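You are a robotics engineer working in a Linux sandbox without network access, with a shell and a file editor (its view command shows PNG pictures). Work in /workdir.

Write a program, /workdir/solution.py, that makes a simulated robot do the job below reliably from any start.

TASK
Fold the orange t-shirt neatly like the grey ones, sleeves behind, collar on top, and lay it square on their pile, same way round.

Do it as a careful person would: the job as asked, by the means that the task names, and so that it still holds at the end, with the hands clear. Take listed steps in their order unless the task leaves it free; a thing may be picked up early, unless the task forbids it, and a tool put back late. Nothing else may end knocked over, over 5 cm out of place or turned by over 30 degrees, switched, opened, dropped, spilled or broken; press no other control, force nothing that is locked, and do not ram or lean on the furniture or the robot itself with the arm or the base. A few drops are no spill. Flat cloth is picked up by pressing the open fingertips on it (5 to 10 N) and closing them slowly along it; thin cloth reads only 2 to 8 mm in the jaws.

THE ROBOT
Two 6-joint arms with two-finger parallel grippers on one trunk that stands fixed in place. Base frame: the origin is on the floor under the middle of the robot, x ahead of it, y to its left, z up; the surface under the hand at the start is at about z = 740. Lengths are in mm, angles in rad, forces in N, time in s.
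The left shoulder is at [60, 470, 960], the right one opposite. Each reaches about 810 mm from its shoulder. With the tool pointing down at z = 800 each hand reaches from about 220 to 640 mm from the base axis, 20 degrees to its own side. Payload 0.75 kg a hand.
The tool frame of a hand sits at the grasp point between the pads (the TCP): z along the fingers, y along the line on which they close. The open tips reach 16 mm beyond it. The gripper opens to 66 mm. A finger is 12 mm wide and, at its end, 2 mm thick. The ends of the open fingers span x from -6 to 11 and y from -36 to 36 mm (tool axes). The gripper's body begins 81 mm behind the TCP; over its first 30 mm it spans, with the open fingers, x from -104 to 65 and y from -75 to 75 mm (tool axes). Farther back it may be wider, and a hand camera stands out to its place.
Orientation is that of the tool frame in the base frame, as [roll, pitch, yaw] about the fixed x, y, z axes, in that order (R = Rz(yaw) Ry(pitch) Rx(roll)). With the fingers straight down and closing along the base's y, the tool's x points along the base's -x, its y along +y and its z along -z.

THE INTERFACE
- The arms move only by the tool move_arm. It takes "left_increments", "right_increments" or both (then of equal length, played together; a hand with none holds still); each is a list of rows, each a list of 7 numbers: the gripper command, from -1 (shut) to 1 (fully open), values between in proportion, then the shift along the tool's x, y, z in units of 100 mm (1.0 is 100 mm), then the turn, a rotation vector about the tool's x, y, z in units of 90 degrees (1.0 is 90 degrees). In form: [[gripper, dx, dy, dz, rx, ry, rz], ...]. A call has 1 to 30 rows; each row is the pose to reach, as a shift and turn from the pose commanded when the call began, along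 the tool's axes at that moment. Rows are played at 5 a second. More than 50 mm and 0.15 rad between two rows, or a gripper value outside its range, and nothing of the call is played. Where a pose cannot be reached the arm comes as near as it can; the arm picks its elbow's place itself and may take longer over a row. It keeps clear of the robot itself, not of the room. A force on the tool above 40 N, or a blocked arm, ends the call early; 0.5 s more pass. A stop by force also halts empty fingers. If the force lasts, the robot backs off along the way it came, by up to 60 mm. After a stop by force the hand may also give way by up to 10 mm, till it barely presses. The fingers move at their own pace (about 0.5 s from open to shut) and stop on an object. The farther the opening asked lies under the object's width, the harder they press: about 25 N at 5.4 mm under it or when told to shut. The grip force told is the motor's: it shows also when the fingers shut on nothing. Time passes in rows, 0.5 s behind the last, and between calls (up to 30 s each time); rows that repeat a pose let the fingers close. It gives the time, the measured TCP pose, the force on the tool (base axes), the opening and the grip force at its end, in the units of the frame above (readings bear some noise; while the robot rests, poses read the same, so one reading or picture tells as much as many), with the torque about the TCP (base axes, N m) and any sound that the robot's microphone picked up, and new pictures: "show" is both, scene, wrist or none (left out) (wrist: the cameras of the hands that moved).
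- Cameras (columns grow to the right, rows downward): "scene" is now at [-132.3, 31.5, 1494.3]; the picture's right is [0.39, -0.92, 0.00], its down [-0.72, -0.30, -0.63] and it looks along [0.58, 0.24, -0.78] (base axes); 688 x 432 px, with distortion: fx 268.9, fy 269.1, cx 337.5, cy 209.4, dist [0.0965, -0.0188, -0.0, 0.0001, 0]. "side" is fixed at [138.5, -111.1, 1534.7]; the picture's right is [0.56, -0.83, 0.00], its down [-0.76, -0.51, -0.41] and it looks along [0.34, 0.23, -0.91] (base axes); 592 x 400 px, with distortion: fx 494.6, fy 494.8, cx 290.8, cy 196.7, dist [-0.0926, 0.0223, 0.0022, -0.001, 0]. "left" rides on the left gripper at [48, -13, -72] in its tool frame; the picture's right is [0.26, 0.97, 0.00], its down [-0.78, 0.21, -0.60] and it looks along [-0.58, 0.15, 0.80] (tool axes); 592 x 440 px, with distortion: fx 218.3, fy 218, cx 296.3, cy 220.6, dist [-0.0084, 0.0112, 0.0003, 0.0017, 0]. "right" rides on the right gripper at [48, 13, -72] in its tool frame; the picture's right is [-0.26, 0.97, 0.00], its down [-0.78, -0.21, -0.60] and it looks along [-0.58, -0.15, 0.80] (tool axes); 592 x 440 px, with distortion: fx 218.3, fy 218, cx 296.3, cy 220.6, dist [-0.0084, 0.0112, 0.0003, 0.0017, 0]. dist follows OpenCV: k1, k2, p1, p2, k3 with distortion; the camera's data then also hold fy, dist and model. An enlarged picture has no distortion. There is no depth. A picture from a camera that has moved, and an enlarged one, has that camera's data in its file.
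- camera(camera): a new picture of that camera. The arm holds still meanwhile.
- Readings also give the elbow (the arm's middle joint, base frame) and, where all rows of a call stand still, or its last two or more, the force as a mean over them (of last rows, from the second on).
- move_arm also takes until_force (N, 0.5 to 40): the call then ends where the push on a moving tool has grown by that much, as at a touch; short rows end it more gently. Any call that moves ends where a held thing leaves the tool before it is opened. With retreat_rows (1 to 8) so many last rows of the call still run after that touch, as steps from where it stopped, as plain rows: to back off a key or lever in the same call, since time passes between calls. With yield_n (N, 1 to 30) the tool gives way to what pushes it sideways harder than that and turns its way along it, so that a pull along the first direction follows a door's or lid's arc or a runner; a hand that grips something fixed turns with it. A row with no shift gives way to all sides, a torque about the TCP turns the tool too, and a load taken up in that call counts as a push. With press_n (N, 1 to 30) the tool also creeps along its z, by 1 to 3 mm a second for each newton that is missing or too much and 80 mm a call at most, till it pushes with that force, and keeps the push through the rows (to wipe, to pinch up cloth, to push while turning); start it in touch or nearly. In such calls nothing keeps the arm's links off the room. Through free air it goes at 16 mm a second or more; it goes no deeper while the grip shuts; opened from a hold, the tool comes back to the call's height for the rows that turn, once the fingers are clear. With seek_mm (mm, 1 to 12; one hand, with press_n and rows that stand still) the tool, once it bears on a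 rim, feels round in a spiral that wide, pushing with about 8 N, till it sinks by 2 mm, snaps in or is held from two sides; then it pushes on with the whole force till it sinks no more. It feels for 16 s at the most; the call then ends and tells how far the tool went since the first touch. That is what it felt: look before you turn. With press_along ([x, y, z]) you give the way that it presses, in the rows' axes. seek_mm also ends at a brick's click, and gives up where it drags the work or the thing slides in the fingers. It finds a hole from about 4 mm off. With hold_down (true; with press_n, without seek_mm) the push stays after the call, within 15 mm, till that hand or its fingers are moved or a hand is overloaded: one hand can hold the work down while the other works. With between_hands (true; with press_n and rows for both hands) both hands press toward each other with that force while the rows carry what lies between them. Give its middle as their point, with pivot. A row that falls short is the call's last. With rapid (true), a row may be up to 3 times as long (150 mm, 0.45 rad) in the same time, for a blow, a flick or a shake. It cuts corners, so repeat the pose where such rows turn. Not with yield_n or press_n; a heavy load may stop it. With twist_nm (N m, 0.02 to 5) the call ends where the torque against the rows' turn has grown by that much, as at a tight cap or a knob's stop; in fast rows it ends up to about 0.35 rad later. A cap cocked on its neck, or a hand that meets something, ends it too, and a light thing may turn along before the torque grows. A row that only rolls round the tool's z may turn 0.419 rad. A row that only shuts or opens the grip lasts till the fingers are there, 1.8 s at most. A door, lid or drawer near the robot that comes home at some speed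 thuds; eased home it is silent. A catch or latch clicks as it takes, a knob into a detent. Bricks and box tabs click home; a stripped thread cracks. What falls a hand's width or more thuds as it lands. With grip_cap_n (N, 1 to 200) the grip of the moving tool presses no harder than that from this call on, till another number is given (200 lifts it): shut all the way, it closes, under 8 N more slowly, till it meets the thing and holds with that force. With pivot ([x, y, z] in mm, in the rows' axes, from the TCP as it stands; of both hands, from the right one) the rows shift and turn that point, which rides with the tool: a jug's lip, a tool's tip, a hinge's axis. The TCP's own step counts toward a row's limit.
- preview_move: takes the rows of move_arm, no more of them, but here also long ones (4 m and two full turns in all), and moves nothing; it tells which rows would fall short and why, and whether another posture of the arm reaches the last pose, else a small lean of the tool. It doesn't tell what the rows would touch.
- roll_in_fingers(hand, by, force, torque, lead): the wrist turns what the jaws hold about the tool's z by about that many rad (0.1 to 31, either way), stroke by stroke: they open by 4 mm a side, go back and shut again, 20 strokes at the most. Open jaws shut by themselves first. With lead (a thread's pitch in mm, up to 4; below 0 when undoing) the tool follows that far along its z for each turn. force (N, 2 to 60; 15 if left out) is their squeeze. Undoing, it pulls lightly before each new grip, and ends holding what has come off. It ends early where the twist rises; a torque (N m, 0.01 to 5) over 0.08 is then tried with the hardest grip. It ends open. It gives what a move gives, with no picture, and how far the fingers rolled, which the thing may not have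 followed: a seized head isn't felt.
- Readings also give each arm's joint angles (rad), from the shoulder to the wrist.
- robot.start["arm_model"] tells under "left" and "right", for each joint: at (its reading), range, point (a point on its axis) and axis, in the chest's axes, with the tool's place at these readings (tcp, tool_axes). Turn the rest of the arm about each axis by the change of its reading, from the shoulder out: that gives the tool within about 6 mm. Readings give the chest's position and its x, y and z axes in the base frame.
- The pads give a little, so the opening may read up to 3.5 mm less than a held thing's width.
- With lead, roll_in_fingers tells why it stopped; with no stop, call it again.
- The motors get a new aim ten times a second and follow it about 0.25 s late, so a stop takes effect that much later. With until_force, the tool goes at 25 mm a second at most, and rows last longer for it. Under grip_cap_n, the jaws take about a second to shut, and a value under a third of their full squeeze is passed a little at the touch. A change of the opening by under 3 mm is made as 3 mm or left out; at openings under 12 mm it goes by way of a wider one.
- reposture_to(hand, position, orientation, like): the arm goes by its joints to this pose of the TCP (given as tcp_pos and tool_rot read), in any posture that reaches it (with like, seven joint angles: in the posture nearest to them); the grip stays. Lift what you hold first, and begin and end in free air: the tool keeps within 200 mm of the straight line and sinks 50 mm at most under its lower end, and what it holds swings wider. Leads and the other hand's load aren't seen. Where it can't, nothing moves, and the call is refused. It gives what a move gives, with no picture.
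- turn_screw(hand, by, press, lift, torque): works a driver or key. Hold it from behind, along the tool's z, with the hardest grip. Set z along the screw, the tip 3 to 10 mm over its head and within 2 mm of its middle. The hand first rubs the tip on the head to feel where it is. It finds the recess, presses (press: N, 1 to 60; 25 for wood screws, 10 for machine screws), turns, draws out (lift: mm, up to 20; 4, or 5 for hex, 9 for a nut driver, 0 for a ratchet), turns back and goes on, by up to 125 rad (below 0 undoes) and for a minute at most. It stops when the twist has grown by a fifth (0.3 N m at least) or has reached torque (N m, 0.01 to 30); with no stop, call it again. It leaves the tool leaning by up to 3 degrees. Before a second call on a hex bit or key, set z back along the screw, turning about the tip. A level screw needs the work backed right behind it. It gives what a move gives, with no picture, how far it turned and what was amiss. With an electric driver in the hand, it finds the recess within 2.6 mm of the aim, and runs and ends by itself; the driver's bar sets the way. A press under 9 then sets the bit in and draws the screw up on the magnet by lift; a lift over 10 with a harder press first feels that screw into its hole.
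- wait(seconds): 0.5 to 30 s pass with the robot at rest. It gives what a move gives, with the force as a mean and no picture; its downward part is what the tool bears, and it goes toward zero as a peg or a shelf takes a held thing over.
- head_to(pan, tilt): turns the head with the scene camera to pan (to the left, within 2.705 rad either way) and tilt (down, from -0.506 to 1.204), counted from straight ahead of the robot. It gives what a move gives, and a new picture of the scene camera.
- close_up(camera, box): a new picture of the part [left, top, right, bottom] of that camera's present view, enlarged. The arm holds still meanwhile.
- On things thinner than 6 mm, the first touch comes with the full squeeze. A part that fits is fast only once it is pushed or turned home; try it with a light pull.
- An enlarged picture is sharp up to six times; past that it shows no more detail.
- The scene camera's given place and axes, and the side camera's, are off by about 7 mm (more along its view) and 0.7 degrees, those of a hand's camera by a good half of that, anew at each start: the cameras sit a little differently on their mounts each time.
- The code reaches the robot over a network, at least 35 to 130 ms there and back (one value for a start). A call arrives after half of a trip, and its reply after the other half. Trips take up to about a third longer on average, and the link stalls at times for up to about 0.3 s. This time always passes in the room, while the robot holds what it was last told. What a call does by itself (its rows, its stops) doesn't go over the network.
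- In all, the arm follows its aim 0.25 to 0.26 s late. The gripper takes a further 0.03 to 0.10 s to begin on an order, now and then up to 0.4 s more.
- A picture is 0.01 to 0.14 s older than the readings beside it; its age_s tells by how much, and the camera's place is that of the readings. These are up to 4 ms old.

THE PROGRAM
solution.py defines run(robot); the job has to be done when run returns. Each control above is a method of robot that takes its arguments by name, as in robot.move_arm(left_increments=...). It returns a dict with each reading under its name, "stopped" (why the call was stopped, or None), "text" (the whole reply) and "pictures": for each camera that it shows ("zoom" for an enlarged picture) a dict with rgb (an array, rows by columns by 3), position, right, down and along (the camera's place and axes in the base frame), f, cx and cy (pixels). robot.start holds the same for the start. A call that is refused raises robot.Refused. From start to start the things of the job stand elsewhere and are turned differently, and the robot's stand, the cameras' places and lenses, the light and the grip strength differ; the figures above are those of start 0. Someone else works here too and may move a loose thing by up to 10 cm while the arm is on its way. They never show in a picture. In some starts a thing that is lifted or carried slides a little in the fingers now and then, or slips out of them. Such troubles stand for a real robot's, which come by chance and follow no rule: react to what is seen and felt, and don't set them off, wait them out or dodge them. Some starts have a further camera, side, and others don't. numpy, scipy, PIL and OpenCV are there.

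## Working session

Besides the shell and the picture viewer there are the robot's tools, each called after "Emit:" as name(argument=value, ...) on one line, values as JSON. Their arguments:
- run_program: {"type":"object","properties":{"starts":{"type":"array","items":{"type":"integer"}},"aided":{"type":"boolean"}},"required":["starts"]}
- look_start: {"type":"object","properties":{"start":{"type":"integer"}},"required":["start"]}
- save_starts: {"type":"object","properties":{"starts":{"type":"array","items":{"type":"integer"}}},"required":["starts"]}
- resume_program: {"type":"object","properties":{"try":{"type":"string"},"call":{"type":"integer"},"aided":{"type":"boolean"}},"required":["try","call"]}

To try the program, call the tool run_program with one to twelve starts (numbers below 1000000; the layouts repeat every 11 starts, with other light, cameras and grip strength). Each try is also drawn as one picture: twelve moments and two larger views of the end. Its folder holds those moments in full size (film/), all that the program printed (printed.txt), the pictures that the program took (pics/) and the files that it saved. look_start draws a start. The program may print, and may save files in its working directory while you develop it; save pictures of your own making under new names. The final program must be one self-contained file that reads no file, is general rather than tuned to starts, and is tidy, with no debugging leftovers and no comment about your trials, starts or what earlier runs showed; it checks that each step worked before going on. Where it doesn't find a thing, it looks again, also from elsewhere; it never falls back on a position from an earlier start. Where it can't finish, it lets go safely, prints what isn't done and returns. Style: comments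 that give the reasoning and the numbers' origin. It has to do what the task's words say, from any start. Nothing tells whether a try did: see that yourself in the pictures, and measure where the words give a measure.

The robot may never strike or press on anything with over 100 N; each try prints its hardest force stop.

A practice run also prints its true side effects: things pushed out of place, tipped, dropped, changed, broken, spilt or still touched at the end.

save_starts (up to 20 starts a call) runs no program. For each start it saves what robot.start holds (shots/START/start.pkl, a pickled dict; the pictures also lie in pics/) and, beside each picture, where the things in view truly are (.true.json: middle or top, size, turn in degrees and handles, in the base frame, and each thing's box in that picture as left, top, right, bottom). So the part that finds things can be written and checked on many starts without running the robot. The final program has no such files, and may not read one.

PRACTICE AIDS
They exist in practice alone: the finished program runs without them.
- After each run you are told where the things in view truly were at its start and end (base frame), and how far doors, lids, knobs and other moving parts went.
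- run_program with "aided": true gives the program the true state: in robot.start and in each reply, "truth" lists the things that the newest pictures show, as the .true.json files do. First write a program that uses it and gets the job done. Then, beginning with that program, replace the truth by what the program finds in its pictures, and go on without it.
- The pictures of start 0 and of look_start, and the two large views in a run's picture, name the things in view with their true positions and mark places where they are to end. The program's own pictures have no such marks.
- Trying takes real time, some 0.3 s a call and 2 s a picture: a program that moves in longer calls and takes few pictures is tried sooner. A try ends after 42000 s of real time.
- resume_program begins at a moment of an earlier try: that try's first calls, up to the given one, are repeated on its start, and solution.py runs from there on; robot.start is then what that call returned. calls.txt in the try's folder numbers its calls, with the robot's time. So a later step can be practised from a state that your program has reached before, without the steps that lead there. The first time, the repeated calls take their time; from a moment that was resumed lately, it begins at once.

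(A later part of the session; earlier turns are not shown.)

View /workdir/v.png

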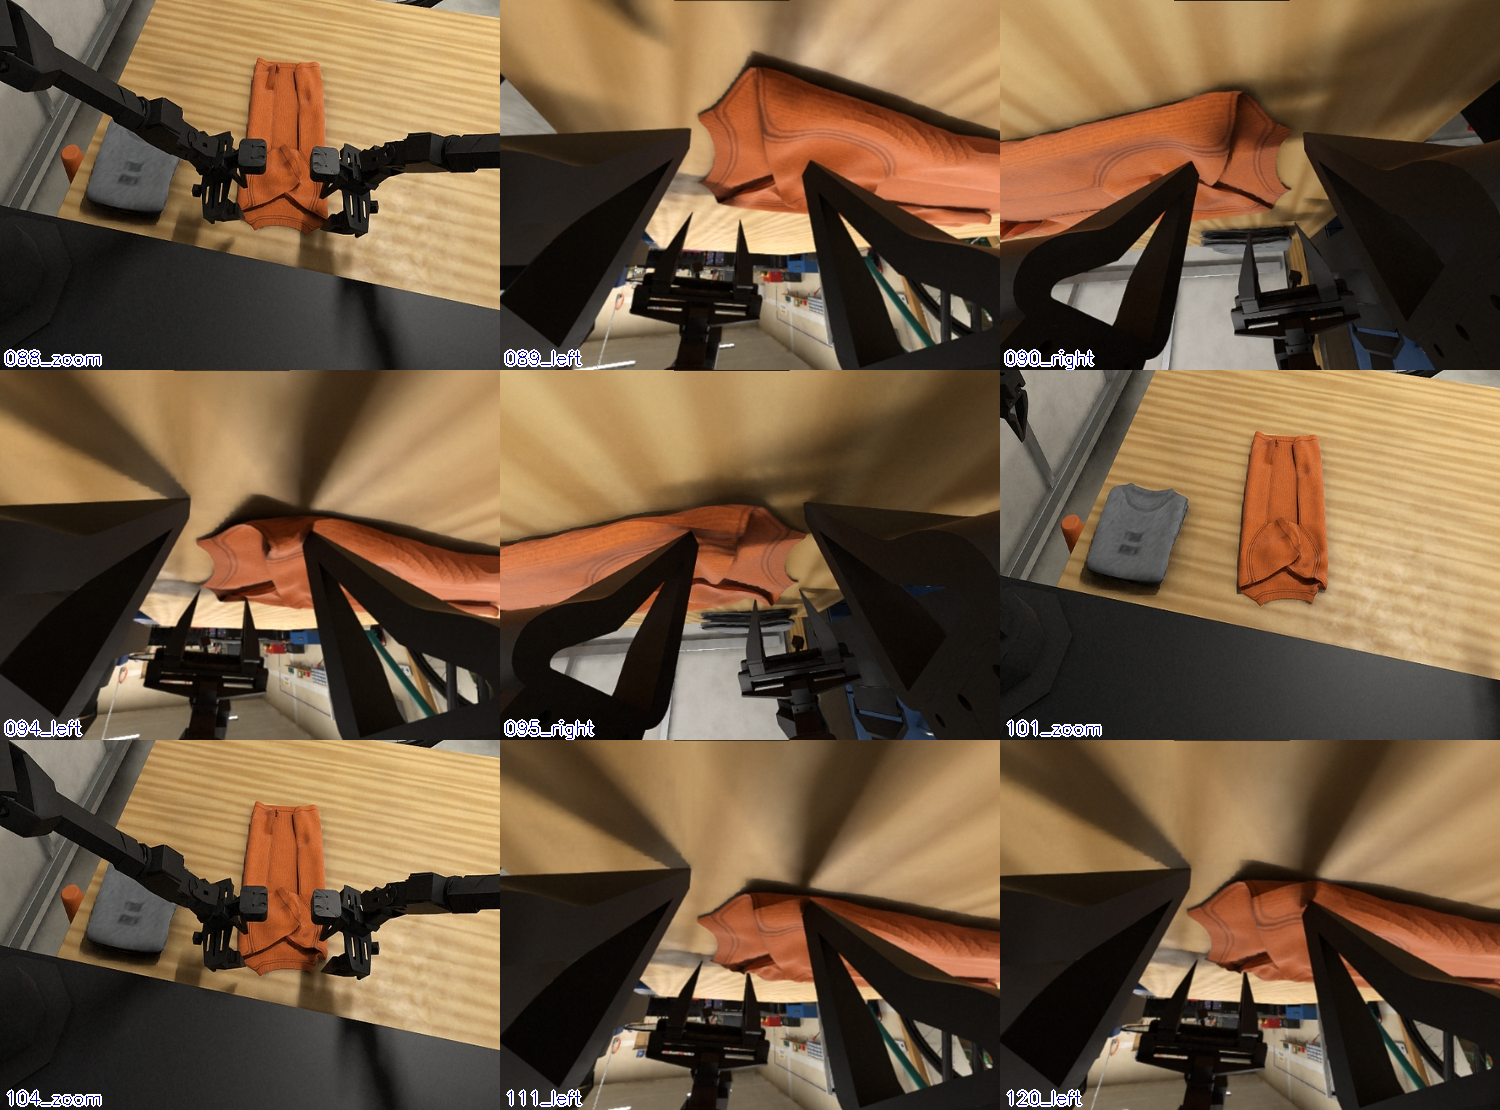

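```bash
cd /workdir; sed -n 478,712p solution.py; python3 -m py_compile solution.py && cmp solution.py runs/055_start295/solution.py && echo "identical to the tried version"
```

```text
        raise Interrupted('an arm cannot follow its path')

    def play(self, rows):
        """One call of move_arm. Gives the number of rows that were played."""
        increments = {}
        for hand, poses in rows.items():
            start = self.aim[hand]
            back, tcp = start.turn.inv(), start.point - start.turn.apply(TIP)
            increments[hand + '_increments'] = [
                [float(np.clip(2 * pose.opening / WIDE_OPEN - 1, -1, 1)),
                 *(back.apply(pose.point - pose.turn.apply(TIP) - tcp) / 100).tolist(),
                 *((back * pose.turn).as_rotvec() / (np.pi / 2)).tolist()] for pose in poses]
        self.last = self.robot.move_arm(**increments)
        # A row that falls short ends the call; the path then goes on from where that arm got to.
        short = {hand: re.search(hand + r' hand out of reach.*?row (\d+)', self.last['text'])
                 for hand in rows}
        if self.last['stopped'] and not any(short.values()):
            for hand in SIDE:
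                opening = rows[hand][0].opening if hand in rows else self.aim[hand].opening
                self.aim[hand] = Way(*self.measured(hand), opening)
            raise Interrupted(self.last['stopped'])
        done = min([len(poses)] + [int(match[1]) for match in short.values() if match])
        for hand, poses in rows.items():
            pose = poses[done - 1]
            self.aim[hand] = Way(*self.measured(hand), pose.opening) if short[hand] else pose
        return done

    def rise(self, hands):
        """Straight up till the cloth is free, then toward the shoulder, where there is reach."""
        self.move({hand: [Way(self.at(hand) + up(35), rows=2),
                          Way(self.at(hand) + up(100) - 40 * unit(bearing(hand, self.at(hand))))]
                   for hand in hands})

    def park(self):
        away = {hand: [way] for hand, way in PARKED.items()
                if np.linalg.norm(self.at(hand) - way.point) > 30}
        if away:
            self.move(away)

    def trim(self, hands, force, rounds=4):
        """Go up or down in small steps till the push is right, within the joints' friction."""
        for _ in range(rounds):
            deeper = {hand: np.clip((force - self.push(hand)) / STIFFNESS, -4, 5)
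                      for hand in hands if abs(force - self.push(hand)) > 2.5}
            if not deeper:
                return
            self.move({hand: [Way(self.at(hand) - up(d)), Way(rows=2)]
                       for hand, d in deeper.items()})

    def press(self, points, force):
        self.move({hand: [Way(point + up(7)), Way(point, rows=2), Way(rows=2)]
                   for hand, point in points.items()})
        self.trim(points, force)

    def release(self, sweeps, opening=22):
        """Open a little, and sweep along the given legs before rising.

        One finger lies under the cloth. Going straight up it would lift the edge again; sweeping
        draws it out and lays the pinched edge flat.
        """
        ways = {}
        for hand, legs in sweeps.items():
            point, back = self.at(hand) + up(1), self.aim[hand].turn.apply([0, 0, -1.])
            ways[hand] = [Way(point, None, opening, 2)]
            for leg in legs:
                point = point + leg
                ways[hand].append(Way(point, rows=2))
            ways[hand] += [Way(), Way(point + up(35) + 20 * back, rows=2),
                           Way(point + up(90) + 70 * back)]
        self.move(ways)

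    def let_go(self):
        """Open the hands that are at work, and lift them clear."""
        busy = [hand for hand in SIDE if self.at(hand)[2] < PARKED[hand].point[2] - 30]
        if busy:
            self.move({hand: [Way(self.at(hand) + up(6), None, max(30, self.aim[hand].opening), 3)]
                       for hand in busy})
            self.rise(busy)


# ------------------------------------------------------------------------------ handling cloth

Spot = namedtuple('Spot', 'point turn opening')
# A pinch of an edge: a point of it, the way out of the cloth, the hand, how much cloth to take.
Grip = namedtuple('Grip', 'edge out turn depth')


class Hands:
    """Presses on cloth, pinches it and carries it."""

    def __init__(self, arms, eyes):
        self.arms, self.eyes = arms, eyes
        self.pile = None  # watched together with the shirt, once it is known

    def hover(self, spots, thick, check=True):
        """Come down to 18 over the cloth, and make sure that it still lies there."""
        tops = {hand: spot.point + up(thick + lowest(spot.turn, spot.opening))
                for hand, spot in spots.items()}
        self.arms.move({hand: [Way(tops[hand] + up(70), spot.turn, spot.opening),
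                               Way(tops[hand] + up(18), rows=3)] for hand, spot in spots.items()})
        # 600 mm2 is a band 3 wide along an edge of the folded shirt: more than a picture's noise.
        if check and self.eyes.change(self.pile) > 600:
            raise Interrupted('something was moved while the hands were on their way')

    def touch(self, offsets, turns, thick, force):
        """From hovering, press on the cloth, each hand shifted by its offset and maybe turned."""
        arms = self.arms
        # The soft joints rest some millimetres off. Friction makes part of that random, so only
        # 0.6 of it is made good.
        above = {hand: arms.at(hand) + 0.6 * (arms.at(hand) - arms.measured(hand)[0]) + offset
                 for hand, offset in offsets.items()}
        # The joints stick in small sideways moves; coming down anew from higher up frees them.
        anew = {hand: [Way(arms.at(hand) + up(30)), Way(point + up(40), turns.get(hand), rows=2),
                       Way(point, rows=2)]
                for hand, point in above.items()
                if hand in turns or np.linalg.norm(flat(point - arms.at(hand))) > 6}
        if anew:
            arms.move(anew)
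        # 18 to the cloth, 4 more for the push, and layers give by 0.7 of their thickness.
        arms.press({hand: point - up(22 + 0.7 * thick) for hand, point in above.items()}, force)

    def press_on(self, spots, force, thick=0):
        self.hover(spots, thick)
        self.touch({hand: np.zeros(3) for hand in spots}, {}, thick, force)

    def look_down_on(self, spots):
        """From 120 over the spots, each hand's picture and the height that it was taken at."""
        arms = self.arms
        arms.move({hand: [Way(spot.point + up(120), spot.turn, spot.opening), Way()]
                   for hand, spot in spots.items()})
        return {hand: (self.eyes.hand_picture(hand), arms.measured(hand)[0][2]) for hand in spots}

    def level(self, hand, spot, offset, high_pic, high):
        """For a hovering hand: the turn in which it is truly level, and its offset on the table.

        A hand stands 2 to 6 degrees off its reading. Its camera shares this error, so the cloth
        seems to shift as the hand comes down.
        """
        low = self.arms.measured(hand)[0][2]
        pic = dict(high_pic, position=np.array(high_pic['position']) - offset)
        slope = self.eyes.offset(pic, spot.point, 2, np.zeros(3)) / (high - low)
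        closing = heading_of(spot.turn.apply([0, 1, 0]))
        roll = np.clip(np.degrees(slope @ unit(closing)), -7, 7)
        return tilted(spot.turn, roll, closing), offset - slope * (low - TABLE)

    def press_by_sight(self, spots, force, thick, check, only):
        """Press on the spots, guided by the hand cameras. Gives each hand's offset.

        With `only`, the offset counts in that direction alone: a straight edge tells no other.
        """
        arms, eyes = self.arms, self.eyes
        offsets = {hand: np.zeros(3) for hand in spots}

        def sight(hand, height):
            offset = eyes.offset(eyes.hand_picture(hand), spots[hand].point, height, offsets[hand])
            offsets[hand] = offset if only is None else only * (only @ offset)

        def miss(hand):
            # In touch, the fingertips mark the cloth's true height, which makes this look exact.
            tips, spot = arms.measured(hand)[0], spots[hand]
            sight(hand, tips[2] - TABLE - lowest(spot.turn, spot.opening) + 3)
            return flat(spot.point + offsets[hand] - tips)

        # The open shirt's edge is only 2 high; a finger of a hand that is not level passes over it.
        high, turns = {} if thick else self.look_down_on(spots), {}
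        self.hover(spots, thick, check)
        for hand, spot in spots.items():
            sight(hand, spot.point[2] - TABLE + 2 + thick / 3)
            if high:
                turns[hand], offsets[hand] = self.level(hand, spot, offsets[hand], *high[hand])
        self.touch(offsets, turns, thick, force)
        misses = {hand: miss(hand) for hand in spots}
        # The outer finger lands about 14 off the cloth, so a miss of up to 8 does no harm.
        again = {hand: arms.at(hand) + m for hand, m in misses.items() if np.linalg.norm(m) > 8}
        if again:
            clear = up(45 + thick)
            arms.move({hand: [Way(arms.at(hand) + clear, rows=2), Way(), Way(point + clear),
                              Way(point + up(20))] for hand, point in again.items()})
            arms.press(again, force)
            for hand in again:
                miss(hand)
        if only is None:
            eyes.sightings += [eyes.aside + offset for offset in offsets.values()]
        return offsets

    def pinch(self, grips, force=8, thick=0, only=None, ease=0):
        """Pinch edges and lift them a little. Gives for each hand (the point held, its offset).

        One finger presses on the cloth and stays there, so the shirt does not move. The other
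        lands beside it and scoops up the edge with all its layers. The force lies in the 5 to 10 N
        that the task names; the hand rises by `ease` as it shuts.
        """
        arms, held = self.arms, {}
        for attempt in range(3):
            # After a miss, take more cloth, and lean so that the scooping finger stands lower:
            # it may have passed over the edge.
            todo = {hand: Grip(edge, out, tilted(turn, 4 * attempt, heading_of(-out)),
                               depth + 6 * attempt)
                    for hand, (edge, out, turn, depth) in grips.items() if hand not in held}
            spots, half_gap = {}, {}
            for hand, grip in todo.items():
                level = np.linalg.norm(flat(grip.turn.apply([0, 1, 0])))
                opening = min(WIDE_OPEN, (grip.depth + 14 + thick / 2) / level)
                half_gap[hand] = opening * level / 2
                depth = min(grip.depth, 2 * half_gap[hand] - 11)
                middle = grip.edge + grip.out * (half_gap[hand] - depth)
                spots[hand] = Spot(middle, grip.turn, opening)
            offsets = self.press_by_sight(spots, force, thick, attempt == 0, only)
            ways, taken = {}, {}
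            for hand, grip in todo.items():
                wide, tips = spots[hand].opening, arms.measured(hand)[0]
                inner = tips - grip.out * half_gap[hand] - offsets[hand]
                # On the open shirt the touch also tells by how much the arm reads too high.
                error = 0 if thick else np.clip(tips[2] - lowest(grip.turn, wide) - TABLE, -5, 8)
                taken[hand] = flat(inner) + up(grip.edge[2]), offsets[hand] + up(error)
                sink = lowest(grip.turn, wide) - lowest(grip.turn, 0) - ease
                shift = -grip.out * (half_gap[hand] + 3) - up(sink)  # 3 for the arm's trailing
                shut = arms.at(hand) + shift
                # Below 12 the jaws take no steps, so they go from 13 to shut in one row.
                ways[hand] = [Way(shut - shift * 13 / wide, None, 13, 4), Way(shut, None, 0),
                              Way(shut + up(3), rows=3), Way(shut + up(34 + thick / 2), rows=3),
                              Way()]
            arms.move(ways)
            # A shirt has a front and a back, which read 2 or more together. One of them alone
            # reads under 1, and would be pulled away from the other.
            held.update({hand: taken[hand] for hand in todo if arms.holds(hand, 1.1)})
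            empty = [hand for hand in todo if hand not in held]
            if not empty:
                return held
            arms.move({hand: [Way(arms.at(hand) - up(14))] for hand in empty})
            arms.release({hand: [grips[hand].out * 20] for hand in empty}, opening=30)
        raise Interrupted('the cloth does not come up in the fingers')

    def carry(self, ways, step, or_back=False):
        """Move what is held. With or_back, a hand that is left alone with it takes it back."""
identical to the tried version
```

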